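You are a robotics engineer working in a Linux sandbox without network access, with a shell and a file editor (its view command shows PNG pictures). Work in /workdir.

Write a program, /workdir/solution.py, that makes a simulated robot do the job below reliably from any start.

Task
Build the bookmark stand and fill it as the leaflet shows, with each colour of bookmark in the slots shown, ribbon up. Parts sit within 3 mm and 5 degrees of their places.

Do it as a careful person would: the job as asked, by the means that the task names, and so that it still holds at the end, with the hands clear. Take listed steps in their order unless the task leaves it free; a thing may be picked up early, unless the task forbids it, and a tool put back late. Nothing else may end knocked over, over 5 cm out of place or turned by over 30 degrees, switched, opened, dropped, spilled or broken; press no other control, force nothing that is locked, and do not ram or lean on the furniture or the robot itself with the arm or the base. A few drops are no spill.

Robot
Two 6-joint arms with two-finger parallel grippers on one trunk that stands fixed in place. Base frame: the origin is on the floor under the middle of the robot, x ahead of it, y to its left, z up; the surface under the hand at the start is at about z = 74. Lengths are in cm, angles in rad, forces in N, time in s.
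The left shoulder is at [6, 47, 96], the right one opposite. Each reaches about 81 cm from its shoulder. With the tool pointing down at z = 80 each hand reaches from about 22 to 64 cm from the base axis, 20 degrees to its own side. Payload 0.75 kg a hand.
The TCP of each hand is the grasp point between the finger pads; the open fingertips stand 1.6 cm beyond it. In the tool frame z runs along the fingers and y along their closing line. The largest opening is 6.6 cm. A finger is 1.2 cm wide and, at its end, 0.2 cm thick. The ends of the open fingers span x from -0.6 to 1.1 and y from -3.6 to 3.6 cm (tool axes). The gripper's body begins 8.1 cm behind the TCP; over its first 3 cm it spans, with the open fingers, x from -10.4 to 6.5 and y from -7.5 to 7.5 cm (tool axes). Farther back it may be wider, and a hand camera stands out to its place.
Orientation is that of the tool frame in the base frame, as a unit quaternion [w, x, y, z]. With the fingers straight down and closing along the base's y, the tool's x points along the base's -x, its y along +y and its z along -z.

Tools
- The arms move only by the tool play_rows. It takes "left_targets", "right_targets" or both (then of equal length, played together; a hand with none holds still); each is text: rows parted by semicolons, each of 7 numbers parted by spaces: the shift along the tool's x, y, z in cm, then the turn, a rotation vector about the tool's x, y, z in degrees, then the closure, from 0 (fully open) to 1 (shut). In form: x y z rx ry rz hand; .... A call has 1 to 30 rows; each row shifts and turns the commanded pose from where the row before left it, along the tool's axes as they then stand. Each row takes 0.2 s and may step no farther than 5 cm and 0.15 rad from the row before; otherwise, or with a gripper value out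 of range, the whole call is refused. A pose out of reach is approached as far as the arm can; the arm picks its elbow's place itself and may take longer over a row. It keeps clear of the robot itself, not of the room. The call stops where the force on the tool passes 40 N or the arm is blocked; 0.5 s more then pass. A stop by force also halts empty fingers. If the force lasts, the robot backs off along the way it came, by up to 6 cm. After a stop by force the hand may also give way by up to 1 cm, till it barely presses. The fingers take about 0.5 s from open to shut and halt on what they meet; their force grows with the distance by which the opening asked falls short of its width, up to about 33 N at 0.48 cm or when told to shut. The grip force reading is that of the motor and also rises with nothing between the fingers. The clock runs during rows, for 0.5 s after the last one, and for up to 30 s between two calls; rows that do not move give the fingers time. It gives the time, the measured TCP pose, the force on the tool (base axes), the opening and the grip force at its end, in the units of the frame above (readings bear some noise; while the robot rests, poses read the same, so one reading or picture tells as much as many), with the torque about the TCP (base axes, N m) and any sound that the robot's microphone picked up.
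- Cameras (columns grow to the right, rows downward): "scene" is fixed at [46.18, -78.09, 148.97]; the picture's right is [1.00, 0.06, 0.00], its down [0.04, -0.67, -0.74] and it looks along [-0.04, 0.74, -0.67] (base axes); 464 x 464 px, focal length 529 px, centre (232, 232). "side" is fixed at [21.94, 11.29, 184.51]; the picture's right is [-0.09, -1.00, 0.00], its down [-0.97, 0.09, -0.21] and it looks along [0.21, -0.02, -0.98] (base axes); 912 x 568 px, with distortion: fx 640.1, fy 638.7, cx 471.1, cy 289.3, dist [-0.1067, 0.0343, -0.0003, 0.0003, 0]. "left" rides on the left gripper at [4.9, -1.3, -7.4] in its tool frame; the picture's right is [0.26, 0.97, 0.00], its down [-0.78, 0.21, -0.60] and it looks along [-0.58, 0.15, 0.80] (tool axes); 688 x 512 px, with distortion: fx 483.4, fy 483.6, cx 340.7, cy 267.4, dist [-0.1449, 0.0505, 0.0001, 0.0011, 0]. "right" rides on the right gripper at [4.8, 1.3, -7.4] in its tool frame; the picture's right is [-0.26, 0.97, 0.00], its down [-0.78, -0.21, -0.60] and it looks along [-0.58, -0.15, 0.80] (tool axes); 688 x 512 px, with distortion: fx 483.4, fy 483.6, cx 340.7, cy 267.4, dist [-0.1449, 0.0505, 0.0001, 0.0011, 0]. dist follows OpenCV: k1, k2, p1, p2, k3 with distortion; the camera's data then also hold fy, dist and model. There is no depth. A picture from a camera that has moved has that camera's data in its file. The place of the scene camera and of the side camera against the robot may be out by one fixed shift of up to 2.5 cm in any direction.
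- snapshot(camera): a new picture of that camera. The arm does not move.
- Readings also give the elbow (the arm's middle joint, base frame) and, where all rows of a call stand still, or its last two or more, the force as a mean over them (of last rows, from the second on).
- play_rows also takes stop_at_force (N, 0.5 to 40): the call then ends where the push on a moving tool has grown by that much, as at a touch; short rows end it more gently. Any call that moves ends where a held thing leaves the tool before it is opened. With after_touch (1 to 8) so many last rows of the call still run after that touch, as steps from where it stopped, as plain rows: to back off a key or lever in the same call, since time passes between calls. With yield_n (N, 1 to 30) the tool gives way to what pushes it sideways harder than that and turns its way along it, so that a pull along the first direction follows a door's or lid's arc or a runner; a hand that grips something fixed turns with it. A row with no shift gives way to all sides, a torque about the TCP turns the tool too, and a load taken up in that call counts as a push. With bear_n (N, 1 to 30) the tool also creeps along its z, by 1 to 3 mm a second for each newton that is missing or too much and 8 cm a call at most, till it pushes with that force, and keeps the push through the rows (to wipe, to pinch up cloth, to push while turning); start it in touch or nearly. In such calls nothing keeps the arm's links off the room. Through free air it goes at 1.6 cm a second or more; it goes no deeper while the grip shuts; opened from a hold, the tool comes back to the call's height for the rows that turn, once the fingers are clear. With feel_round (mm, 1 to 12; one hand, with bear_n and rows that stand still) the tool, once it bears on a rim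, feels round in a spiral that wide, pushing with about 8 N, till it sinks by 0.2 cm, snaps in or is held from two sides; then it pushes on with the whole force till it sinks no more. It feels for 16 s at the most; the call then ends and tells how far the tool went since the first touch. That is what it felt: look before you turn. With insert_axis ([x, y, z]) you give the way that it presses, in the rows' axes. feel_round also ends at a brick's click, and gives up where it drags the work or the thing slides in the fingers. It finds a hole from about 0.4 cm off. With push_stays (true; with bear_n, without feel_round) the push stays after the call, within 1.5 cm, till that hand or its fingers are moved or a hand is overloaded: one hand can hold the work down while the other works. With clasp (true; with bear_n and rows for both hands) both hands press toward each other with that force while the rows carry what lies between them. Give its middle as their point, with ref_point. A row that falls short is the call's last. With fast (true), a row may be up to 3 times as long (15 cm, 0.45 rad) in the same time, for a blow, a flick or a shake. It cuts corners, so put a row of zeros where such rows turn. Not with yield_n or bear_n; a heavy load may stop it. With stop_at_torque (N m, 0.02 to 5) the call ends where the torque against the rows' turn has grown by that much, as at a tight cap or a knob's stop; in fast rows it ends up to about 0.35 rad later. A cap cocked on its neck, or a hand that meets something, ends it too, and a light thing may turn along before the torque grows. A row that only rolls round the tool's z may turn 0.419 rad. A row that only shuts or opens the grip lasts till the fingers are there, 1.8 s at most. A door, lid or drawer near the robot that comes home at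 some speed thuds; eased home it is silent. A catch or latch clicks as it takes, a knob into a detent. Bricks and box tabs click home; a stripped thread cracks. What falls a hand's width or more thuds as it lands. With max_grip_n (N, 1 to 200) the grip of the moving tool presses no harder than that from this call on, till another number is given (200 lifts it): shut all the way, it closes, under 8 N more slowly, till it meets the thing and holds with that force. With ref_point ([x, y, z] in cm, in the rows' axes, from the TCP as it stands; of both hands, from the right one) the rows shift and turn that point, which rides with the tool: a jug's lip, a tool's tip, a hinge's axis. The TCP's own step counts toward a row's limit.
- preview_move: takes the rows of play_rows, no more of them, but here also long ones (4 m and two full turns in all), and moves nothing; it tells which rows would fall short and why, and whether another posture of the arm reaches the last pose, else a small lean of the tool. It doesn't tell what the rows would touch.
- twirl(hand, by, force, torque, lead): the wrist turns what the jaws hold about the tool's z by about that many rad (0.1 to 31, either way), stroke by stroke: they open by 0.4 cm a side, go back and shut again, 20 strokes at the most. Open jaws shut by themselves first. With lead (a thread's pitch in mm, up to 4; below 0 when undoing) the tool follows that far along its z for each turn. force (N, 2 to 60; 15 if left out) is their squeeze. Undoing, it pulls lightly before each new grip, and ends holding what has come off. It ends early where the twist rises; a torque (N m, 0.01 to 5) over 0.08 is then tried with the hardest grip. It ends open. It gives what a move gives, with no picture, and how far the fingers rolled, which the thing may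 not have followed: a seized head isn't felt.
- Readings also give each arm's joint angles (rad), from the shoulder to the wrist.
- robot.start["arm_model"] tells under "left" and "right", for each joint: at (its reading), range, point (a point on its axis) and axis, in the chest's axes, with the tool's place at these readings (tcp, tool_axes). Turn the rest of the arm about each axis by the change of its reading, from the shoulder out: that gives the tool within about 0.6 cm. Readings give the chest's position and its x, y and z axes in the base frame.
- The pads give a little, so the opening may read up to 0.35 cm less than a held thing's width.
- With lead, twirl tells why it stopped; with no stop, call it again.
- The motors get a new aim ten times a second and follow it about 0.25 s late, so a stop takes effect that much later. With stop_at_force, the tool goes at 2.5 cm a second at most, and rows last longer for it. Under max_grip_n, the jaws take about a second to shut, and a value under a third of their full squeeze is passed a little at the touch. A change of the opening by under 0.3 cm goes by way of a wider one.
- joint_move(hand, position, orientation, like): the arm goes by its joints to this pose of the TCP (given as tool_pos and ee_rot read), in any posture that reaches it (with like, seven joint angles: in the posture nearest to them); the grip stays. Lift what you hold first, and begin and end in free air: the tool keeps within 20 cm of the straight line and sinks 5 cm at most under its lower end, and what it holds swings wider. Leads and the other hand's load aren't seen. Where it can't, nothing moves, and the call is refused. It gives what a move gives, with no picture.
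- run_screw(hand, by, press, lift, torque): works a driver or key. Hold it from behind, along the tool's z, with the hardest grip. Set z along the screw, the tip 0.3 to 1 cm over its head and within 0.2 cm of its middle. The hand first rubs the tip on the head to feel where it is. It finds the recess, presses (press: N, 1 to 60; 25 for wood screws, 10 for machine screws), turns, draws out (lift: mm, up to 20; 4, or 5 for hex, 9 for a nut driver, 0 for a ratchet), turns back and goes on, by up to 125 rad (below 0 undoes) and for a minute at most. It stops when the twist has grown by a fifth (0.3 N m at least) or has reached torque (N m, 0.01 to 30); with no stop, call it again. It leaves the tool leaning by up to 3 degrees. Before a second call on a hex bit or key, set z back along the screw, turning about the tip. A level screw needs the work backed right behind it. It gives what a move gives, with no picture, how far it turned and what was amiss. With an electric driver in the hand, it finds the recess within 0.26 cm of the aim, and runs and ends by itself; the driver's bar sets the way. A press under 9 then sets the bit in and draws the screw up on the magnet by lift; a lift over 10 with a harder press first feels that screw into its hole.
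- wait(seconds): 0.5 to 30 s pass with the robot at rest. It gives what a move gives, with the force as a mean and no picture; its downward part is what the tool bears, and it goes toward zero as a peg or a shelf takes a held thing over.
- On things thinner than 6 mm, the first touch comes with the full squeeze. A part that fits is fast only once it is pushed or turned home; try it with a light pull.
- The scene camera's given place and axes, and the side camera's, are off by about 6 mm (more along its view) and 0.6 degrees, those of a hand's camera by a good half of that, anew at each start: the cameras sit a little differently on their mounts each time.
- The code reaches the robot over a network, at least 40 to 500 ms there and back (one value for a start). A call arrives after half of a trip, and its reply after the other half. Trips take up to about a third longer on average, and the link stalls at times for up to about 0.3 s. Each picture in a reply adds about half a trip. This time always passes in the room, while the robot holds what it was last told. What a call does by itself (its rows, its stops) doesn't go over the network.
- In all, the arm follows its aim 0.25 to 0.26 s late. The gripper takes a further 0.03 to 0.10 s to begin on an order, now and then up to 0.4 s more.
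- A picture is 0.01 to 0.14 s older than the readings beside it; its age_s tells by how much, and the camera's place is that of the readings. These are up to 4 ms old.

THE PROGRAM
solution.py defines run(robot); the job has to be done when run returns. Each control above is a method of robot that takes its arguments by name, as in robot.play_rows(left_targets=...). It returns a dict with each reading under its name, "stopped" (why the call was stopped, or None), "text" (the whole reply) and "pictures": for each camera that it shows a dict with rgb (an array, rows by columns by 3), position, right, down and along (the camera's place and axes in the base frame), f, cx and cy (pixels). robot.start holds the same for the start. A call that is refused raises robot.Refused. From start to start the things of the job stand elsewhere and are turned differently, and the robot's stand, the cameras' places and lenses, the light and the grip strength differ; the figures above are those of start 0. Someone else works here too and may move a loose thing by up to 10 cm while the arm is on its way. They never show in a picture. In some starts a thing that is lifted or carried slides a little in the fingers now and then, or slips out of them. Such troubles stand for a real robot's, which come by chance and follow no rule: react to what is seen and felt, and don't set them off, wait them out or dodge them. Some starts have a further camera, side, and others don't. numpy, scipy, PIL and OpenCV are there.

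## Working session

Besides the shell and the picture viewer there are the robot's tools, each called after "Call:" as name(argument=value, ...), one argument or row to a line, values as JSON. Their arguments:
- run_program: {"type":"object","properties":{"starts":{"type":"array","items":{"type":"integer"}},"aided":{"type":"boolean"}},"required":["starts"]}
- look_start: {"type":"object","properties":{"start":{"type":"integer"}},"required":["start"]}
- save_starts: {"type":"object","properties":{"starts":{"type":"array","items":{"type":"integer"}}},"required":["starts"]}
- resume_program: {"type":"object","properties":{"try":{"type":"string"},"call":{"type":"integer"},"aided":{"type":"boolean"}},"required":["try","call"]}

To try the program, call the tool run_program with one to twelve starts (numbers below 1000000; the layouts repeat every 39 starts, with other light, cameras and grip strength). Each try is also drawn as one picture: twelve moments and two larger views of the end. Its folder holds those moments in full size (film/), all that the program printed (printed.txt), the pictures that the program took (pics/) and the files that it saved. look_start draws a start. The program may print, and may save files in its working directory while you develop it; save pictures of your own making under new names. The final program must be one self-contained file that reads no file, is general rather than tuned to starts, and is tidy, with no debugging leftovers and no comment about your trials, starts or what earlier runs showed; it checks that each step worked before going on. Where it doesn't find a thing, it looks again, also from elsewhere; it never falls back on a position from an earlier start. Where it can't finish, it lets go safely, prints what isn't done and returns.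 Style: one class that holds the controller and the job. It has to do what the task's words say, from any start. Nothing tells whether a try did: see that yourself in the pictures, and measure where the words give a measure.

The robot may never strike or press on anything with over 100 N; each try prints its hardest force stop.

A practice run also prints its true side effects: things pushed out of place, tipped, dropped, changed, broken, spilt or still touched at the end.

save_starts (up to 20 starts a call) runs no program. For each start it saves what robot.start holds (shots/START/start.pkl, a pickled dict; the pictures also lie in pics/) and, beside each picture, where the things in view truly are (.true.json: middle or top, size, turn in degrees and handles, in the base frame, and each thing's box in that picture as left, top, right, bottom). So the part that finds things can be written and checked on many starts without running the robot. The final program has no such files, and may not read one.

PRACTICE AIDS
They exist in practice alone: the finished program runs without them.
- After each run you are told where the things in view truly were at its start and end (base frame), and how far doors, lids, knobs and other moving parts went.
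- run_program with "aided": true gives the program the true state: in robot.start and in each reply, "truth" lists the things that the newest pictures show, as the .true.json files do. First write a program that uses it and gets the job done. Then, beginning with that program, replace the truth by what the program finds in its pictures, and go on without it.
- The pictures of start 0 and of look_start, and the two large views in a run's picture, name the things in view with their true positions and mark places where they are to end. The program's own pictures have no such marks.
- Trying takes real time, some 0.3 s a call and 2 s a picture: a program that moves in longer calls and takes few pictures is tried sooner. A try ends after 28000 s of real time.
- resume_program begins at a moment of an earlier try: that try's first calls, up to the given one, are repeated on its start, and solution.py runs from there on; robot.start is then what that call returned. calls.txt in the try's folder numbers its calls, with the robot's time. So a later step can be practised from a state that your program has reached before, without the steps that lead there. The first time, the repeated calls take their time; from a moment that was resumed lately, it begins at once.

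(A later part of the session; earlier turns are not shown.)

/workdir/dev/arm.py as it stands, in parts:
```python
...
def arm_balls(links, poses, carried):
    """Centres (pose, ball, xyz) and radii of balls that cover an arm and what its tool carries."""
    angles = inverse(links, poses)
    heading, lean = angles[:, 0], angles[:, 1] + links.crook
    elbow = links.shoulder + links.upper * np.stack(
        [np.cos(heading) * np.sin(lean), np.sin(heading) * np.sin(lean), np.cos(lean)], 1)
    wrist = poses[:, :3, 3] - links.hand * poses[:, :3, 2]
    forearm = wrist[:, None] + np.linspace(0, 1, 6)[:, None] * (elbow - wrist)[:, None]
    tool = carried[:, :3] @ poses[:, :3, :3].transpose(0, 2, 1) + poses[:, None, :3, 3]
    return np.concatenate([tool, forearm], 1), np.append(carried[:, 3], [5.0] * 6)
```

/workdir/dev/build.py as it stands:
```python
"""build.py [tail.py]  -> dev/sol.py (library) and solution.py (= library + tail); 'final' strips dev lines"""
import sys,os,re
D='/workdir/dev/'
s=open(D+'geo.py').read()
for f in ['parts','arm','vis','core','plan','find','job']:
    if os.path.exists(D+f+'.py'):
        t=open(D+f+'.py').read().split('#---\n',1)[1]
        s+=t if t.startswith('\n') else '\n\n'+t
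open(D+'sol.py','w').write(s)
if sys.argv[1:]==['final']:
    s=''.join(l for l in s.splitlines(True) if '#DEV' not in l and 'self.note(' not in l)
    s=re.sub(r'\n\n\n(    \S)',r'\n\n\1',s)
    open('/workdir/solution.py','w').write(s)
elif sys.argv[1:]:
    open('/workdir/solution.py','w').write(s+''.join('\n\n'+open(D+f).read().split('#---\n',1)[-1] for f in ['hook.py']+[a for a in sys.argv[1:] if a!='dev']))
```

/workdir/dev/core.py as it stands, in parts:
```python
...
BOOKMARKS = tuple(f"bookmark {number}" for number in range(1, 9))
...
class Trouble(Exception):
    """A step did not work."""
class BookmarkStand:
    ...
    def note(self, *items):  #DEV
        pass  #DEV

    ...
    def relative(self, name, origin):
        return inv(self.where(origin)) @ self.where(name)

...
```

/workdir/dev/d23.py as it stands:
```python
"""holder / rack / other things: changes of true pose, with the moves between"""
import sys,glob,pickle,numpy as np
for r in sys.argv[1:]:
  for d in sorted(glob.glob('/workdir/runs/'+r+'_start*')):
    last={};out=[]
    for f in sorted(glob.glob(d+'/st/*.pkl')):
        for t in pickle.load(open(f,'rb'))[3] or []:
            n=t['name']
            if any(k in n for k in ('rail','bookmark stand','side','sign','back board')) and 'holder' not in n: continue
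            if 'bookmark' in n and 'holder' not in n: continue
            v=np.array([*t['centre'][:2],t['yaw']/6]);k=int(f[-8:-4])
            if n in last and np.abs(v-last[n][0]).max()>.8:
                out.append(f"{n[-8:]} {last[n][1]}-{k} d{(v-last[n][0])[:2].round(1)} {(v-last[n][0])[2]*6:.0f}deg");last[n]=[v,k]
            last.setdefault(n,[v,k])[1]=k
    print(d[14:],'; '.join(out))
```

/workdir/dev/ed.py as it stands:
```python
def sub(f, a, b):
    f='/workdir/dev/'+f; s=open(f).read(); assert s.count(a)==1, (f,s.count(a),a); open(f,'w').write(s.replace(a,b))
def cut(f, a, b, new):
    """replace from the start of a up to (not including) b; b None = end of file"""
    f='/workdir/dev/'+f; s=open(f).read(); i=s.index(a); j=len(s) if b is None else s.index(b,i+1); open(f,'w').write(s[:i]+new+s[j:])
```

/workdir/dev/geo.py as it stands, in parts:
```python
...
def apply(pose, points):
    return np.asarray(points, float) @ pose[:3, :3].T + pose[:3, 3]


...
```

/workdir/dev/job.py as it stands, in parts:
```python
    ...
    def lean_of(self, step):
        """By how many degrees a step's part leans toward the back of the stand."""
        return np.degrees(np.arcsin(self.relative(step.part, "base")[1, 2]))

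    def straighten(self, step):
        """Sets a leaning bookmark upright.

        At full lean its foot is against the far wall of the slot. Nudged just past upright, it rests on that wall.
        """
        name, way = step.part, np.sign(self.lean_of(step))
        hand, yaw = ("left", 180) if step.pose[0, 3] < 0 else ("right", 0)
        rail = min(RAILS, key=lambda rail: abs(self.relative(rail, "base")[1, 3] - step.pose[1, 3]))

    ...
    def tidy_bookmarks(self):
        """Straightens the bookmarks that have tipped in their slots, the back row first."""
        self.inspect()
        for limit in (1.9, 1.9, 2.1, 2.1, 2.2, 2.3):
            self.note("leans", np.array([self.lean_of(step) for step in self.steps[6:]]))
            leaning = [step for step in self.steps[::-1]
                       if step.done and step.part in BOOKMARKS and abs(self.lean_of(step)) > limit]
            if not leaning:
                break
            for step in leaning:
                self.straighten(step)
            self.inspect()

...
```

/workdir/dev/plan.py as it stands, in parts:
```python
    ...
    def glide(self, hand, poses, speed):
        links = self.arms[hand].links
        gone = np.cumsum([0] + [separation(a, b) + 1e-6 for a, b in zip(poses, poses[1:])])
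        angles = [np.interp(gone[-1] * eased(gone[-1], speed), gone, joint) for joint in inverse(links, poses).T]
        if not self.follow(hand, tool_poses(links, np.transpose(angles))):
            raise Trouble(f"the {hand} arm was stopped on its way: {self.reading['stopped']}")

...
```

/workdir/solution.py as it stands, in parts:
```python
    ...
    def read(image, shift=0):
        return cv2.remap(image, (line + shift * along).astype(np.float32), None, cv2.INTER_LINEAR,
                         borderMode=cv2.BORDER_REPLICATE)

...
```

View /workdir/my/m.jpg

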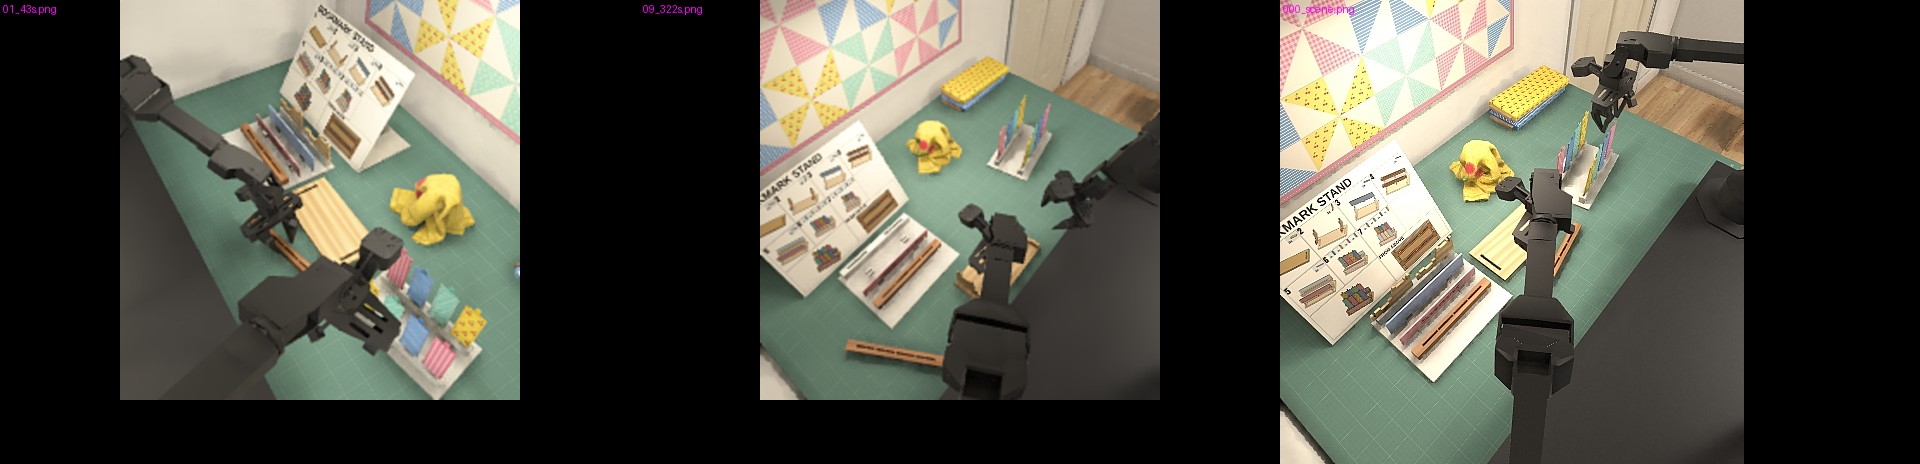

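```bash
cd /workdir/dev; mkdir -p bak040; cp geo.py parts.py arm.py vis.py core.py plan.py find.py job.py bak040/; python3 - <<'E'
from ed import *
cut('arm.py','    heading, lean = angles[:, 0], angles[:, 1] + links.crook\n',None,'''    heading, leans = angles[:, 0], angles[:, 1] + [[links.crook], [0]]
    elbow, crook = links.shoulder + links.upper * np.stack(
        [np.cos(heading) * np.sin(leans), np.sin(heading) * np.sin(leans), np.cos(leans)], -1)
    wrist = poses[:, :3, 3] - links.hand * poses[:, :3, 2]
    forearm = wrist[:, None] + np.linspace(0, 1, 6)[:, None] * (elbow - wrist)[:, None]
    tool = carried[:, :3] @ poses[:, :3, :3].transpose(0, 2, 1) + poses[:, None, :3, 3]
    return np.concatenate([tool, forearm, crook[:, None]], 1), np.append(carried[:, 3], [5.0] * 7)
''')
sub('plan.py','''raise Trouble(f"the {hand} arm was stopped on its way: {self.reading['stopped']}")''','''raise Trouble(f"the {hand} arm did not get all the way: {self.reading['stopped'] or 'out of reach'}")''')
sub('job.py','''    def straighten(self, step):''','''    def offset_of(self, step):
        """How far the middle of a step's part is from its place."""
        body = self.nodes[step.part].shape
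        middle = (body.low.min(0) + body.high.max(0)) / 2
        return norm(apply(self.relative(step.part, "base"), middle) - apply(step.pose, middle))

    def straighten(self, step):''')
sub('job.py','''        """Straightens the bookmarks that have tipped in their slots, the back row first."""''','''        """Straightens the bookmarks that have tipped too far from their places, the back row first."""''')
sub('job.py','''        for limit in (1.9, 1.9, 2.1, 2.1, 2.2, 2.3):
''','''        for limit in np.linspace(0.24, 0.28, 12):
            self.note("offsets", np.array([self.offset_of(step) for step in self.steps]))
''')
sub('job.py','''            leaning = [step for step in self.steps[::-1]
                       if step.done and step.part in BOOKMARKS and abs(self.lean_of(step)) > limit]''','''            leaning = [step for step in self.steps[::-1] if step.done and step.part in BOOKMARKS
                       and self.offset_of(step) > limit and abs(self.lean_of(step)) > 0.6]''')
E
python3 build.py dev; (OMP_NUM_THREADS=1 python3 dry.py $(seq 0 19) > o1.txt 2>&1 & OMP_NUM_THREADS=1 python3 dry.py $(seq 20 38) > o2.txt 2>&1; wait); cat o1.txt o2.txt | grep -oE "^[0-9]+ [0-9]+s|TROUBLE.{0,50}|UNDONE.{0,5}|NOVIEW|REACH[-0-9.]+|route[^ ]+|Error.*" | tr '\n' ' '
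```

```text
0 6s 1 7s 2 7s 3 6s 4 8s 5 8s 6 6s 7 7s 8 7s router-0.4/1.0H 9 6s 10 7s 11 7s 12 7s 13 7s 14 5s 15 8s 16 7s 17 6s 18 6s 19 6s 20 7s 21 7s 22 6s 23 7s 24 7s 25 7s 26 7s 27 6s 28 6s 29 6s 30 6s 31 7s 32 7s 33 7s 34 6s 35 6s 36 7s 37 6s 38 7s 
```

Call:
run_program(
  starts=[137,138,139,140,141,142,143,144,145,158,127,132],
  aided=true,
)

```text
start 137: the program ran to its end; ended at 1348 s after 667 calls; force stops 0; side effects: none; picture: runs/041_start137/film.png
truly, at the start (base frame, cm): bookmark stand base middle [44.7, -4.9, 74.7], turned 177.0 degrees; stepped side middle [63.9, 34.7, 80.1], turned -90.0 degrees; stepped side middle [63.9, 20.3, 80.1], turned -90.0 degrees; slotted rail middle [39.6, 35.7, 75.6], turned 117.0 degrees; slotted rail middle [50.7, 27.5, 75.9], turned -90.0 degrees; pink sign middle [55.3, 27.5, 76.8], turned -90.0 degrees; blue back board middle [59.5, 27.5, 77.6], turned -90.0 degrees; green bookmark middle [57.6, -36.4, 82.7], turned -91.0 degrees; pink bookmark middle [48.5, -42.0, 82.7], turned -91.0 degrees; yellow bookmark middle [48.5, -24.6, 82.7], turned -91.0 degrees; blue bookmark middle [57.4, -30.6, 82.7], turned -91.0 degrees; yellow bookmark middle [57.5, -42.2, 82.7], turned -91.0 degrees; blue bookmark middle [48.6, -36.2, 82.7], turned -91.0 degrees; green bookmark middle [48.7, -30.4, 82.7], turned -91.0 degrees; pink bookmark middle [57.8, -24.8, 82.7], turned -91.0 degrees
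truly, at the end (base frame, cm): bookmark stand base middle [29.0, 4.2, 74.7], turned 91.0 degrees; stepped side middle [29.2, -7.0, 77.7], turned 1.0 degrees; stepped side middle [28.8, 15.4, 77.7], turned 1.0 degrees; slotted rail middle [32.4, 4.3, 80.5], turned -89.0 degrees; slotted rail middle [26.8, 4.1, 77.3], turned 91.0 degrees; pink sign middle [23.6, 4.1, 77.6], turned -89.0 degrees; blue back board middle [34.3, 4.3, 81.4], turned -89.0 degrees; green bookmark middle [32.7, 1.8, 87.8], turned -89.0 degrees; pink bookmark middle [26.6, 6.7, 84.6], turned -89.0 degrees; yellow bookmark middle [27.1, 1.6, 84.6], turned -89.0 degrees; blue bookmark middle [32.1, 6.9, 87.8], turned -89.0 degrees; yellow bookmark middle [32.0, 11.9, 87.8], turned -89.0 degrees; blue bookmark middle [27.1, -3.4, 84.6], turned -89.0 degrees; green bookmark middle [26.5, 11.8, 84.6], turned -89.0 degrees; pink bookmark middle [32.3, -3.4, 87.8], turned -89.0 degrees; bookmark holder middle [53.0, -33.4, 75.6], turned -91.0 degrees
The stand is built and filled.

start 138: the program ran to its end; ended at 1278 s after 693 calls; force stops 0; side effects: none; picture: runs/041_start138/film.png
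truly, at the start (base frame, cm): bookmark stand base middle [47.3, -2.8, 74.7], turned 66.0 degrees; stepped side middle [63.9, 34.7, 80.1], turned -90.0 degrees; stepped side middle [63.9, 20.3, 80.1], turned -90.0 degrees; slotted rail middle [46.0, 37.8, 75.9], turned 80.0 degrees; slotted rail middle [33.3, 26.4, 75.1], turned 101.0 degrees; pink sign middle [55.3, 27.5, 76.8], turned -90.0 degrees; blue back board middle [59.5, 27.5, 77.6], turned -90.0 degrees; green bookmark middle [58.2, -34.9, 82.7], turned -90.0 degrees; pink bookmark middle [49.2, -40.7, 82.7], turned -90.0 degrees; yellow bookmark middle [48.9, -23.3, 82.7], turned -90.0 degrees; blue bookmark middle [57.9, -29.1, 82.7], turned -90.0 degrees; yellow bookmark middle [58.2, -40.7, 82.7], turned -90.0 degrees; blue bookmark middle [49.2, -34.9, 82.7], turned -90.0 degrees; green bookmark middle [49.2, -29.1, 82.7], turned -90.0 degrees; pink bookmark middle [58.2, -23.3, 82.7], turned -90.0 degrees; wood parts board middle [54.5, 27.5, 75.9], turned -90.0 degrees
truly, at the end (base frame, cm): bookmark stand base middle [29.8, 4.0, 74.7], turned 88.0 degrees; stepped side middle [29.4, -7.2, 77.7], turned -2.0 degrees; stepped side middle [30.3, 15.2, 77.7], turned -2.0 degrees; slotted rail middle [33.2, 3.8, 80.5], turned 88.0 degrees; slotted rail middle [27.6, 4.0, 77.3], turned -92.0 degrees; pink sign middle [24.4, 4.2, 77.6], turned -92.0 degrees; blue back board middle [35.2, 3.8, 81.4], turned -92.0 degrees; green bookmark middle [33.1, 1.2, 87.8], turned 88.0 degrees; pink bookmark middle [27.6, 6.5, 84.6], turned 88.0 degrees; yellow bookmark middle [27.7, 1.5, 84.6], turned 88.0 degrees; blue bookmark middle [33.2, 6.3, 87.8], turned 88.0 degrees; yellow bookmark middle [33.4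, 11.4, 87.8], turned 88.0 degrees; blue bookmark middle [27.3, -3.6, 84.6], turned 88.0 degrees; green bookmark middle [27.8, 11.6, 84.6], turned 88.0 degrees; pink bookmark middle [33.1, -3.8, 87.8], turned 88.0 degrees; bookmark holder middle [53.5, -32.0, 75.6], turned -90.0 degrees
The stand is built and filled.

start 139: the program ran to its end; ended at 1373 s after 646 calls; force stops 0; side effects: none; picture: runs/041_start139/film.png
truly, at the start (base frame, cm): bookmark stand base middle [44.4, 2.2, 74.7], turned 118.0 degrees; stepped side middle [58.9, 39.7, 80.1], turned -90.0 degrees; stepped side middle [58.9, 25.3, 80.1], turned -90.0 degrees; slotted rail middle [39.4, 35.8, 75.9], turned 97.0 degrees; slotted rail middle [45.7, 32.5, 75.9], turned -90.0 degrees; pink sign middle [50.3, 32.5, 76.8], turned -90.0 degrees; blue back board middle [54.5, 32.5, 77.6], turned -90.0 degrees; green bookmark middle [54.2, -31.0, 82.7], turned -81.0 degrees; pink bookmark middle [46.2, -38.1, 82.7], turned -81.0 degrees; yellow bookmark middle [43.1, -21.0, 82.7], turned -81.0 degrees; blue bookmark middle [52.9, -25.3, 82.7], turned -81.0 degrees; yellow bookmark middle [55.1, -36.7, 82.7], turned -81.0 degrees; blue bookmark middle [45.3, -32.4, 82.7], turned -81.0 degrees; green bookmark middle [44.4, -26.7, 82.7], turned -81.0 degrees; pink bookmark middle [52.3, -19.5, 82.7], turned -81.0 degrees; wood parts board middle [49.5, 32.5, 75.9], turned -90.0 degrees
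truly, at the end (base frame, cm): bookmark stand base middle [30.2, 3.9, 74.7], turned 92.0 degrees; stepped side middle [30.6, -7.3, 77.7], turned 2.0 degrees; stepped side middle [29.8, 15.1, 77.7], turned 2.0 degrees; slotted rail middle [33.6, 4.0, 80.5], turned -88.0 degrees; slotted rail middle [28.0, 3.8, 77.3], turned 92.0 degrees; pink sign middle [24.8, 3.7, 77.6], turned -88.0 degrees; blue back board middle [35.6, 4.1, 81.4], turned -88.0 degrees; green bookmark middle [33.9, 1.5, 87.8], turned 92.0 degrees; pink bookmark middle [27.7, 6.4, 84.6], turned 92.0 degrees; yellow bookmark middle [27.9, 1.3, 84.6], turned 92.0 degrees; blue bookmark middle [33.6, 6.6, 87.8], turned 93.0 degrees; yellow bookmark middle [33.4, 11.7, 87.8], turned 92.0 degrees; blue bookmark middle [28.1, -3.8, 84.6], turned 92.0 degrees; green bookmark middle [27.6, 11.4, 84.6], turned 92.0 degrees; pink bookmark middle [33.8, -3.7, 87.8], turned 92.0 degrees; bookmark holder middle [49.1, -28.9, 75.6], turned -81.0 degrees
The stand is built and filled.

start 140: the program ran to its end; ended at 1074 s after 556 calls; force stops 0; side effects: none; picture: runs/041_start140/film.png
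truly, at the start (base frame, cm): bookmark stand base middle [36.1, -1.9, 74.7], turned 1.0 degrees; stepped side middle [58.9, 39.7, 80.1], turned -90.0 degrees; stepped side middle [58.9, 25.3, 80.1], turned -90.0 degrees; slotted rail middle [36.4, 22.8, 75.1], turned -90.0 degrees; slotted rail middle [45.7, 32.5, 75.9], turned -90.0 degrees; pink sign middle [50.3, 32.5, 76.8], turned -90.0 degrees; blue back board middle [54.5, 32.5, 77.6], turned -90.0 degrees; green bookmark middle [53.2, -29.9, 82.7], turned -90.0 degrees; pink bookmark middle [44.2, -35.7, 82.7], turned -90.0 degrees; yellow bookmark middle [43.8, -18.3, 82.7], turned -90.0 degrees; blue bookmark middle [52.8, -24.1, 82.7], turned -90.0 degrees; yellow bookmark middle [53.2, -35.7, 82.7], turned -90.0 degrees; blue bookmark middle [44.2, -29.9, 82.7], turned -90.0 degrees; green bookmark middle [44.2, -24.1, 82.7], turned -90.0 degrees; pink bookmark middle [53.2, -18.3, 82.7], turned -90.0 degrees; wood parts board middle [49.5, 32.5, 75.9], turned -90.0 degrees
truly, at the end (base frame, cm): bookmark stand base middle [29.0, 3.9, 74.7], turned -90.0 degrees; stepped side middle [29.0, -7.3, 77.7], turned 0.0 degrees; stepped side middle [29.0, 15.1, 77.7], turned 0.0 degrees; slotted rail middle [32.4, 3.9, 80.5], turned 90.0 degrees; slotted rail middle [26.8, 3.8, 77.3], turned 90.0 degrees; pink sign middle [23.6, 3.9, 77.6], turned -90.0 degrees; blue back board middle [34.4, 3.9, 81.4], turned -90.0 degrees; green bookmark middle [32.2, 1.4, 87.8], turned 90.0 degrees; pink bookmark middle [26.8, 6.5, 84.6], turned 90.0 degrees; yellow bookmark middle [26.6, 1.2, 84.6], turned 90.0 degrees; blue bookmark middle [32.2, 6.4, 87.8], turned -90.0 degrees; yellow bookmark middle [32.3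, 11.6, 87.8], turned 90.0 degrees; blue bookmark middle [26.8, -3.9, 84.6], turned 89.0 degrees; green bookmark middle [26.6, 11.5, 84.6], turned 90.0 degrees; pink bookmark middle [32.5, -3.7, 87.8], turned 90.0 degrees; bookmark holder middle [48.4, -27.0, 75.6], turned -90.0 degrees
The stand is built and filled.

start 141: the program ran to its end; ended at 1120 s after 628 calls; force stops 0; side effects: none; picture: runs/041_start141/film.png
truly, at the start (base frame, cm): bookmark stand base middle [54.1, -2.8, 74.7], turned -99.0 degrees; stepped side middle [63.9, 34.7, 80.1], turned -90.0 degrees; stepped side middle [63.9, 20.3, 80.1], turned -90.0 degrees; slotted rail middle [34.0, 25.1, 75.1], turned -68.0 degrees; slotted rail middle [50.7, 27.5, 75.9], turned -90.0 degrees; pink sign middle [55.3, 27.5, 76.8], turned -90.0 degrees; blue back board middle [59.5, 27.5, 77.6], turned -90.0 degrees; green bookmark middle [58.2, -34.9, 82.7], turned -90.0 degrees; pink bookmark middle [49.2, -40.7, 82.7], turned -90.0 degrees; yellow bookmark middle [48.9, -23.3, 82.7], turned -90.0 degrees; blue bookmark middle [57.9, -29.1, 82.7], turned -90.0 degrees; yellow bookmark middle [58.2, -40.7, 82.7], turned -90.0 degrees; blue bookmark middle [49.2, -34.9, 82.7], turned -90.0 degrees; green bookmark middle [49.2, -29.1, 82.7], turned -90.0 degrees; pink bookmark middle [58.2, -23.3, 82.7], turned -90.0 degrees; wood parts board middle [54.5, 27.5, 75.9], turned -90.0 degrees
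truly, at the end (base frame, cm): bookmark stand base middle [28.9, 3.5, 74.7], turned -88.0 degrees; stepped side middle [29.2, -7.7, 77.7], turned 2.0 degrees; stepped side middle [28.6, 14.7, 77.7], turned 2.0 degrees; slotted rail middle [26.7, 3.5, 77.3], turned 92.0 degrees; slotted rail middle [32.3, 3.7, 80.5], turned -88.0 degrees; pink sign middle [23.4, 3.4, 77.6], turned -88.0 degrees; blue back board middle [34.2, 3.6, 81.4], turned -88.0 degrees; green bookmark middle [32.1, 1.1, 87.8], turned 92.0 degrees; pink bookmark middle [26.6, 6.1, 84.6], turned 91.0 degrees; yellow bookmark middle [27.0, 0.9, 84.6], turned 92.0 degrees; blue bookmark middle [32.1, 6.3, 87.8], turned 92.0 degrees; yellow bookmark middle [31.9, 11.4, 87.8], turned 92.0 degrees; blue bookmark middle [27.1, -4.1, 84.6], turned 92.0 degrees; green bookmark middle [26.3, 11.2, 84.6], turned 92.0 degrees; pink bookmark middle [32.7, -3.9, 87.8], turned 92.0 degrees; bookmark holder middle [53.5, -32.0, 75.6], turned -90.0 degrees
The stand is built and filled.

start 142: the program ran to its end; ended at 969 s after 563 calls; force stops 0; side effects: none; picture: runs/041_start142/film.png
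truly, at the start (base frame, cm): bookmark stand base middle [49.3, 6.7, 74.7], turned -99.0 degrees; stepped side middle [58.9, 44.7, 80.1], turned -90.0 degrees; stepped side middle [58.9, 30.3, 80.1], turned -90.0 degrees; slotted rail middle [42.7, 38.9, 75.9], turned 100.0 degrees; slotted rail middle [32.8, 30.5, 75.1], turned -91.0 degrees; pink sign middle [50.3, 37.5, 76.8], turned -90.0 degrees; blue back board middle [54.5, 37.5, 77.6], turned -90.0 degrees; green bookmark middle [53.6, -25.2, 82.7], turned -88.0 degrees; pink bookmark middle [44.8, -31.4, 82.7], turned -88.0 degrees; yellow bookmark middle [43.8, -14.0, 82.7], turned -88.0 degrees; blue bookmark middle [53.0, -19.4, 82.7], turned -88.0 degrees; yellow bookmark middle [53.8, -31.0, 82.7], turned -88.0 degrees; blue bookmark middle [44.6, -25.6, 82.7], turned -88.0 degrees; green bookmark middle [44.3, -19.8, 82.7], turned -88.0 degrees; pink bookmark middle [53.1, -13.6, 82.7], turned -88.0 degrees; bookmark holder middle [48.8, -22.5, 75.6], turned -88.0 degrees
truly, at the end (base frame, cm): bookmark stand base middle [29.5, 4.0, 74.7], turned -89.0 degrees; stepped side middle [29.8, -7.2, 77.7], turned 1.0 degrees; stepped side middle [29.3, 15.2, 77.7], turned 1.0 degrees; slotted rail middle [32.9, 4.1, 80.5], turned -89.0 degrees; slotted rail middle [27.3, 4.0, 77.3], turned 91.0 degrees; pink sign middle [24.2, 3.9, 77.6], turned -89.0 degrees; blue back board middle [34.9, 4.1, 81.4], turned -89.0 degrees; green bookmark middle [32.8, 1.6, 87.8], turned -89.0 degrees; pink bookmark middle [27.5, 6.6, 84.6], turned -89.0 degrees; yellow bookmark middle [27.2, 1.4, 84.6], turned -89.0 degrees; blue bookmark middle [32.6, 6.7, 87.8], turned -89.0 degrees; yellow bookmark middle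 [32.8, 11.8, 87.8], turned -89.0 degrees; blue bookmark middle [27.2, -3.7, 84.6], turned -89.0 degrees; green bookmark middle [27.0, 11.6, 84.6], turned -89.0 degrees; pink bookmark middle [33.1, -3.6, 87.8], turned -89.0 degrees; wood parts board middle [49.6, 37.5, 75.9], turned -90.0 degrees
The stand is built and filled.

start 143: the program ran to its end; ended at 1173 s after 611 calls; force stops 0; side effects: none; picture: runs/041_start143/film.png
truly, at the start (base frame, cm): bookmark stand base middle [53.2, -2.6, 74.7], turned -23.0 degrees; stepped side middle [63.9, 39.7, 80.1], turned -90.0 degrees; stepped side middle [63.9, 25.3, 80.1], turned -90.0 degrees; slotted rail middle [48.9, 30.9, 75.9], turned -90.0 degrees; slotted rail middle [34.0, 28.3, 75.1], turned -65.0 degrees; pink sign middle [55.3, 32.5, 76.8], turned -90.0 degrees; blue back board middle [59.5, 32.5, 77.6], turned -90.0 degrees; green bookmark middle [58.4, -32.5, 82.7], turned -85.0 degrees; pink bookmark middle [49.9, -39.1, 82.7], turned -85.0 degrees; yellow bookmark middle [48.0, -21.8, 82.7], turned -85.0 degrees; blue bookmark middle [57.5, -26.8, 82.7], turned -85.0 degrees; yellow bookmark middle [58.9, -38.3, 82.7], turned -85.0 degrees; blue bookmark middle [49.4, -33.3, 82.7], turned -85.0 degrees; green bookmark middle [48.9, -27.6, 82.7], turned -85.0 degrees; pink bookmark middle [57.3, -21.0, 82.7], turned -85.0 degrees; bookmark holder middle [53.5, -30.1, 75.6], turned -85.0 degrees
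truly, at the end (base frame, cm): bookmark stand base middle [29.8, 4.0, 74.7], turned -88.0 degrees; stepped side middle [30.2, -7.2, 77.7], turned 2.0 degrees; stepped side middle [29.4, 15.2, 77.7], turned 2.0 degrees; slotted rail middle [33.2, 4.1, 80.5], turned 92.0 degrees; slotted rail middle [27.6, 4.0, 77.3], turned -88.0 degrees; pink sign middle [24.4, 3.8, 77.6], turned -88.0 degrees; blue back board middle [35.2, 4.2, 81.4], turned -88.0 degrees; green bookmark middle [33.3, 1.5, 87.8], turned 93.0 degrees; pink bookmark middle [27.3, 6.6, 84.6], turned 92.0 degrees; yellow bookmark middle [27.9, 1.5, 84.6], turned 92.0 degrees; blue bookmark middle [32.9, 6.6, 87.8], turned -88.0 degrees; yellow bookmark middle [32.7, 11.7, 87.8], turned 92.0 degrees; blue bookmark middle [27.7, -3.7, 84.6], turned 92.0 degrees; green bookmark middle [27.2, 11.7, 84.6], turned 92.0 degrees; pink bookmark middle [33.7, -3.5, 87.8], turned 92.0 degrees; bookmark holder middle [53.5, -30.1, 75.6], turned -85.0 degrees
The stand is built and filled.

start 144: the program ran to its end; ended at 1318 s after 745 calls; force stops 0; side effects: none; picture: runs/041_start144/film.png
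truly, at the start (base frame, cm): bookmark stand base middle [38.8, 0.2, 74.7], turned 157.0 degrees; stepped side middle [58.9, 39.7, 80.1], turned -90.0 degrees; stepped side middle [58.9, 25.3, 80.1], turned -90.0 degrees; slotted rail middle [38.8, 37.3, 75.9], turned 98.0 degrees; slotted rail middle [45.6, 35.5, 75.9], turned 88.0 degrees; pink sign middle [50.3, 32.5, 76.8], turned -90.0 degrees; blue back board middle [54.5, 32.5, 77.6], turned -90.0 degrees; green bookmark middle [53.3, -29.4, 82.7], turned -88.0 degrees; pink bookmark middle [44.5, -35.5, 82.7], turned -88.0 degrees; yellow bookmark middle [43.7, -18.1, 82.7], turned -88.0 degrees; blue bookmark middle [52.8, -23.7, 82.7], turned -88.0 degrees; yellow bookmark middle [53.5, -35.2, 82.7], turned -88.0 degrees; blue bookmark middle [44.3, -29.7, 82.7], turned -88.0 degrees; green bookmark middle [44.2, -23.9, 82.7], turned -88.0 degrees; pink bookmark middle [53.0, -17.8, 82.7], turned -88.0 degrees; wood parts board middle [49.5, 32.5, 75.9], turned -90.0 degrees
truly, at the end (base frame, cm): bookmark stand base middle [29.4, 4.1, 74.7], turned 92.0 degrees; stepped side middle [29.8, -7.0, 77.7], turned 2.0 degrees; stepped side middle [29.0, 15.4, 77.7], turned 2.0 degrees; slotted rail middle [32.8, 4.3, 80.5], turned -88.0 degrees; slotted rail middle [27.3, 4.1, 77.3], turned 92.0 degrees; pink sign middle [24.0, 4.0, 77.6], turned -88.0 degrees; blue back board middle [34.8, 4.3, 81.4], turned -88.0 degrees; green bookmark middle [32.7, 1.9, 87.8], turned -88.0 degrees; pink bookmark middle [26.9, 6.7, 84.6], turned -88.0 degrees; yellow bookmark middle [27.5, 1.7, 84.6], turned -88.0 degrees; blue bookmark middle [32.7, 6.9, 87.8], turned -87.0 degrees; yellow bookmark middle [32.3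, 12.0, 87.8], turned -88.0 degrees; blue bookmark middle [27.5, -3.4, 84.6], turned -88.0 degrees; green bookmark middle [26.7, 11.7, 84.6], turned -88.0 degrees; pink bookmark middle [33.1, -3.3, 87.8], turned -89.0 degrees; wood parts board middle [49.3, 32.5, 75.9], turned -90.0 degrees
The stand is built and filled.

start 145: the program ran to its end; ended at 880 s after 517 calls; force stops 0; side effects: none; picture: runs/041_start145/film.png
truly, at the start (base frame, cm): bookmark stand base middle [41.3, -7.6, 74.7], turned -25.0 degrees; stepped side middle [59.0, 32.5, 80.1], turned -91.0 degrees; stepped side middle [58.8, 18.1, 80.1], turned -91.0 degrees; slotted rail middle [39.1, 34.1, 75.9], turned -81.0 degrees; slotted rail middle [45.7, 25.5, 75.9], turned -91.0 degrees; pink sign middle [50.3, 25.4, 76.8], turned -91.0 degrees; blue back board middle [54.5, 25.3, 77.6], turned -91.0 degrees; green bookmark middle [53.4, -40.8, 82.7], turned -87.0 degrees; pink bookmark middle [44.7, -47.1, 82.7], turned -87.0 degrees; yellow bookmark middle [43.4, -29.8, 82.7], turned -87.0 degrees; blue bookmark middle [52.7, -35.0, 82.7], turned -87.0 degrees; yellow bookmark middle [53.7, -46.6, 82.7], turned -87.0 degrees; blue bookmark middle [44.4, -41.3, 82.7], turned -87.0 degrees; green bookmark middle [44.0, -35.6, 82.7], turned -87.0 degrees; pink bookmark middle [52.7, -29.2, 82.7], turned -87.0 degrees; bookmark holder middle [48.5, -38.2, 75.6], turned -87.0 degrees
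truly, at the end (base frame, cm): bookmark stand base middle [29.2, 4.0, 74.7], turned -88.0 degrees; stepped side middle [29.7, -7.2, 77.7], turned 2.0 degrees; stepped side middle [28.8, 15.2, 77.7], turned 2.0 degrees; slotted rail middle [32.6, 4.1, 80.5], turned 93.0 degrees; slotted rail middle [27.0, 3.9, 77.3], turned -88.0 degrees; pink sign middle [23.9, 3.8, 77.6], turned -88.0 degrees; blue back board middle [34.6, 4.2, 81.4], turned -88.0 degrees; green bookmark middle [32.6, 1.6, 87.8], turned -87.0 degrees; pink bookmark middle [26.7, 6.4, 84.6], turned -88.0 degrees; yellow bookmark middle [27.0, 1.3, 84.6], turned -88.0 degrees; blue bookmark middle [32.7, 6.6, 87.8], turned -87.0 degrees; yellow bookmark middle [32.3, 11.7, 87.8], turned -87.0 degrees; blue bookmark middle [27.6, -3.6, 84.6], turned -88.0 degrees; green bookmark middle [26.9, 11.5, 84.6], turned -88.0 degrees; pink bookmark middle [33.0, -3.4, 87.8], turned -88.0 degrees; bookmark holder middle [48.5, -38.2, 75.6], turned -87.0 degrees
The stand is built and filled.

start 158: the program ran to its end; ended at 1196 s after 629 calls; force stops 0; side effects: none; picture: runs/041_start158/film.png
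truly, at the start (base frame, cm): bookmark stand base middle [49.0, -6.2, 74.7], turned -91.0 degrees; stepped side middle [58.9, 29.7, 80.1], turned -90.0 degrees; stepped side middle [58.9, 15.3, 80.1], turned -90.0 degrees; slotted rail middle [35.7, -7.8, 75.1], turned -78.0 degrees; slotted rail middle [45.7, 22.5, 75.9], turned -90.0 degrees; pink sign middle [50.3, 22.5, 76.8], turned -90.0 degrees; blue back board middle [54.5, 22.5, 77.6], turned -90.0 degrees; green bookmark middle [54.1, -40.7, 82.7], turned -79.0 degrees; pink bookmark middle [46.4, -48.1, 82.7], turned -79.0 degrees; yellow bookmark middle [42.8, -31.1, 82.7], turned -79.0 degrees; blue bookmark middle [52.7, -35.0, 82.7], turned -79.0 degrees; yellow bookmark middle [55.2, -46.4, 82.7], turned -79.0 degrees; blue bookmark middle [45.3, -42.4, 82.7], turned -79.0 degrees; green bookmark middle [44.2, -36.7, 82.7], turned -79.0 degrees; pink bookmark middle [51.9, -29.3, 82.7], turned -79.0 degrees; bookmark holder middle [49.0, -38.7, 75.6], turned -79.0 degrees
truly, at the end (base frame, cm): bookmark stand base middle [28.8, 3.7, 74.7], turned -90.0 degrees; stepped side middle [28.9, -7.5, 77.7], turned 0.0 degrees; stepped side middle [28.8, 14.9, 77.7], turned 0.0 degrees; slotted rail middle [32.3, 3.8, 80.5], turned 90.0 degrees; slotted rail middle [26.7, 3.7, 77.3], turned -90.0 degrees; pink sign middle [23.5, 3.7, 77.6], turned -90.0 degrees; blue back board middle [34.2, 3.8, 81.4], turned -90.0 degrees; green bookmark middle [32.1, 1.3, 87.8], turned 90.0 degrees; pink bookmark middle [26.7, 6.4, 84.6], turned 90.0 degrees; yellow bookmark middle [26.8, 1.2, 84.6], turned 90.0 degrees; blue bookmark middle [32.1, 6.4, 87.8], turned 90.0 degrees; yellow bookmark middle [32.1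, 11.3, 87.8], turned 90.0 degrees; blue bookmark middle [26.4, -3.9, 84.6], turned 90.0 degrees; green bookmark middle [26.6, 11.4, 84.6], turned 91.0 degrees; pink bookmark middle [32.5, -3.8, 87.8], turned 90.0 degrees; bookmark holder middle [49.0, -38.7, 75.6], turned -79.0 degrees
The stand is built and filled.

start 127: the program ran to its end; ended at 1174 s after 622 calls; force stops 0; side effects: none; picture: runs/041_start127/film.png
truly, at the start (base frame, cm): bookmark stand base middle [51.9, -6.2, 74.7], turned -179.0 degrees; stepped side middle [63.3, 35.9, 80.1], turned -89.0 degrees; stepped side middle [63.6, 21.5, 80.1], turned -89.0 degrees; slotted rail middle [50.1, 17.9, 75.9], turned -89.0 degrees; slotted rail middle [34.8, 19.4, 75.1], turned 77.0 degrees; pink sign middle [54.9, 28.6, 76.8], turned -89.0 degrees; blue back board middle [59.1, 28.6, 77.6], turned -89.0 degrees; green bookmark middle [58.6, -34.6, 82.7], turned -87.0 degrees; pink bookmark middle [50.0, -40.9, 82.7], turned -87.0 degrees; yellow bookmark middle [48.7, -23.5, 82.7], turned -87.0 degrees; blue bookmark middle [58.0, -28.8, 82.7], turned -87.0 degrees; yellow bookmark middle [59.0, -40.4, 82.7], turned -87.0 degrees; blue bookmark middle [49.7, -35.1, 82.7], turned -87.0 degrees; green bookmark middle [49.3, -29.3, 82.7], turned -87.0 degrees; pink bookmark middle [58.0, -23.0, 82.7], turned -87.0 degrees
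truly, at the end (base frame, cm): bookmark stand base middle [30.0, 4.0, 74.7], turned -92.0 degrees; stepped side middle [29.6, -7.2, 77.7], turned -2.0 degrees; stepped side middle [30.4, 15.2, 77.7], turned -2.0 degrees; slotted rail middle [27.9, 4.1, 77.3], turned 88.0 degrees; slotted rail middle [33.5, 3.9, 80.5], turned 88.0 degrees; pink sign middle [24.6, 4.2, 77.6], turned -92.0 degrees; blue back board middle [35.4, 3.8, 81.4], turned -92.0 degrees; green bookmark middle [33.2, 1.4, 87.8], turned -92.0 degrees; pink bookmark middle [28.0, 6.7, 84.6], turned -93.0 degrees; yellow bookmark middle [28.0, 1.6, 84.6], turned -92.0 degrees; blue bookmark middle [33.7, 6.5, 87.8], turned -92.0 degrees; yellow bookmark middle [33.8, 11.5, 87.8], turned -92.0 degrees; blue bookmark middle [27.4, -3.5, 84.6], turned -92.0 degrees; green bookmark middle [28.4, 11.7, 84.6], turned -92.0 degrees; pink bookmark middle [33.3, -3.7, 87.8], turned -92.0 degrees; bookmark holder middle [53.8, -32.0, 75.6], turned -87.0 degrees
The stand is built and filled.

start 132: the program ran to its end; ended at 1103 s after 563 calls; force stops 0; side effects: none; picture: runs/041_start132/film.png
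truly, at the start (base frame, cm): bookmark stand base middle [44.1, 5.9, 74.7], turned 137.0 degrees; stepped side middle [63.8, 44.3, 80.1], turned -89.0 degrees; stepped side middle [64.1, 29.9, 80.1], turned -89.0 degrees; slotted rail middle [39.2, 40.3, 75.6], turned 126.0 degrees; slotted rail middle [50.7, 36.8, 75.9], turned -89.0 degrees; pink sign middle [55.3, 36.9, 76.8], turned -89.0 degrees; blue back board middle [59.5, 37.0, 77.6], turned -89.0 degrees; green bookmark middle [58.2, -24.9, 82.7], turned -90.0 degrees; pink bookmark middle [49.2, -30.7, 82.7], turned -90.0 degrees; yellow bookmark middle [48.8, -13.3, 82.7], turned -90.0 degrees; blue bookmark middle [57.8, -19.1, 82.7], turned -90.0 degrees; yellow bookmark middle [58.2, -30.7, 82.7], turned -90.0 degrees; blue bookmark middle [49.2, -24.9, 82.7], turned -90.0 degrees; green bookmark middle [49.2, -19.1, 82.7], turned -90.0 degrees; pink bookmark middle [58.2, -13.3, 82.7], turned -90.0 degrees; wood parts board middle [54.5, 36.9, 75.9], turned -89.0 degrees
truly, at the end (base frame, cm): bookmark stand base middle [30.8, 4.4, 74.7], turned 96.0 degrees; stepped side middle [32.1, -6.7, 77.7], turned 6.0 degrees; stepped side middle [29.6, 15.5, 77.7], turned 6.0 degrees; slotted rail middle [34.2, 4.8, 80.5], turned -84.0 degrees; slotted rail middle [28.7, 4.1, 77.3], turned -84.0 degrees; pink sign middle [25.5, 3.7, 77.6], turned -84.0 degrees; blue back board middle [36.2, 5.0, 81.4], turned -84.0 degrees; green bookmark middle [34.3, 2.2, 87.8], turned -83.0 degrees; pink bookmark middle [28.5, 6.6, 84.6], turned -84.0 degrees; yellow bookmark middle [29.0, 1.7, 84.6], turned -84.0 degrees; blue bookmark middle [34.1, 7.4, 87.8], turned -84.0 degrees; yellow bookmark middle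 [33.4, 12.4, 87.8], turned -83.0 degrees; blue bookmark middle [29.6, -3.6, 84.6], turned -84.0 degrees; green bookmark middle [28.0, 11.8, 84.6], turned -84.0 degrees; pink bookmark middle [35.3, -2.8, 87.8], turned -84.0 degrees; wood parts board middle [54.6, 36.9, 75.9], turned -89.0 degrees
Trouble: the holder came up with the bookmark 3.
The stand is built and filled.
```

```bash
cd /workdir/dev; V=1 OMP_NUM_THREADS=1 python3 d26.py 041 | head -19; for d in ../runs/041_*; do echo -n "$(grep -c '| leans' $d/log.txt)/$(grep -c '| nudge' $d/log.txt) "; done; echo; grep -h TEXT ../runs/041_*/log.txt | cut -c1-200; python3 d23.py 041 | grep deg
```

```text
041_127 0.33/0.23 0.13/0.09 0.30/0.24 0.15/0.18 0.13/0.05 0.22/0.25 0.13/0.18 0.19/0.20
041_132 0.23/0.19 0.19/0.14 0.13/0.07 0.22/0.11 0.06/0.06 0.22/0.19 0.16/0.20 0.28/0.22
041_137 0.17/0.10 0.16/0.13 0.25/0.21 0.19/0.19 0.26/0.16 0.27/0.26 0.27/0.25 0.24/0.22
041_138 0.16/0.06 0.17/0.13 0.20/0.23 0.04/0.03 0.15/0.14 0.15/0.12 0.12/0.08 0.20/0.24
041_139 0.15/0.13 0.21/0.16 0.19/0.21 0.17/0.25 0.08/0.08 0.10/0.07 0.21/0.21 0.10/0.13
041_140 0.21/0.16 0.05/0.04 0.25/0.22 0.15/0.09 0.11/0.12 0.21/0.18 0.21/0.15 0.11/0.08
041_141 0.21/0.19 0.12/0.05 0.22/0.25 0.21/0.21 0.23/0.17 0.19/0.16 0.28/0.20 0.23/0.24
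041_142 0.14/0.15 0.27/0.23 0.15/0.19 0.26/0.25 0.10/0.15 0.26/0.20 0.17/0.09 0.05/0.06
041_143 0.19/0.11 0.25/0.20 0.24/0.18 0.17/0.22 0.24/0.21 0.22/0.21 0.07/0.08 0.23/0.21
041_144 0.23/0.22 0.25/0.23 0.31/0.22 0.22/0.05 0.26/0.21 0.13/0.05 0.30/0.26 0.13/0.05
041_145 0.20/0.21 0.21/0.20 0.12/0.19 0.33/0.22 0.08/0.01 0.22/0.21 0.10/0.16 0.16/0.06
041_158 0.06/0.06 0.19/0.11 0.20/0.23 0.23/0.18 0.10/0.05 0.17/0.09 0.18/0.18 0.31/0.25
n 12 true mean [-0.03 -0.01] sd [0.09 0.17] est mean [-0.01 -0.01  0.01] sd [0.06 0.16 0.01]
resid mean [ 0.022 -0.001] sd [0.053 0.045] within run [0.037 0.038] between [0.041 0.028]
by slot x [ 0.012  0.028  0.018  0.015 -0.01   0.023  0.041  0.047] 
        y [ 0.018  0.005 -0.019 -0.016  0.014  0.007 -0.007 -0.012]
slope [array([ 1.2 , -0.02]), array([1.043, 0.002])]
true [0.194 0.231 0.27  0.308 0.331] >.3 0.041666666666666664 >.25 0.16666666666666666 runs 0.3333333333333333
est [0.182 0.214 0.239 0.247 0.262] >.3 0.0 >.25 0.020833333333333332 runs 0.0
4/7 5/6 7/17 6/15 5/11 3/7 4/11 3/8 5/11 8/22 3/7 5/14 
```

```bash
cd /workdir/dev; python3 - <<'E'
from ed import *
sub('job.py','np.linspace(0.24, 0.28, 12)','np.linspace(0.22, 0.28, 14)')
E
python3 build.py final; cd ..; wc -l solution.py; awk 'length>120' solution.py | wc -l; grep -n -i "note(\|truth\|#DEV\|pickle\|open(" solution.py; python3 - <<'E'
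import ast,re
src=open('/workdir/solution.py').read();t=ast.parse(src)
names=[n.name for n in ast.walk(t) if isinstance(n,(ast.FunctionDef,ast.ClassDef))]+[x.id for n in t.body if isinstance(n,ast.Assign) for x in ast.walk(n.targets[0]) if isinstance(x,ast.Name)]
print('unused:',[n for n in names if len(re.findall(r'\b'+n+r'\b',src))<2])
E
cp solution.py dev/keep_final_042.py; sed -n '/def offset_of/,/def straighten/p;/def tidy_bookmarks/,/# -----/p' solution.py
```

```text
1903 solution.py
0
unused: ['__init__']
    def offset_of(self, step):
        """How far the middle of a step's part is from its place."""
        body = self.nodes[step.part].shape
        middle = (body.low.min(0) + body.high.max(0)) / 2
        return norm(apply(self.relative(step.part, "base"), middle) - apply(step.pose, middle))

    def straighten(self, step):
    def tidy_bookmarks(self):
        """Straightens the bookmarks that have tipped too far from their places, the back row first."""
        self.inspect()
        for limit in np.linspace(0.22, 0.28, 14):
            leaning = [step for step in self.steps[::-1] if step.done and step.part in BOOKMARKS
                       and self.offset_of(step) > limit and abs(self.lean_of(step)) > 0.6]
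            if not leaning:
                break
            for step in leaning:
                self.straighten(step)
            self.inspect()

    # ------------------------------------------------------------ bringing the base within reach
```

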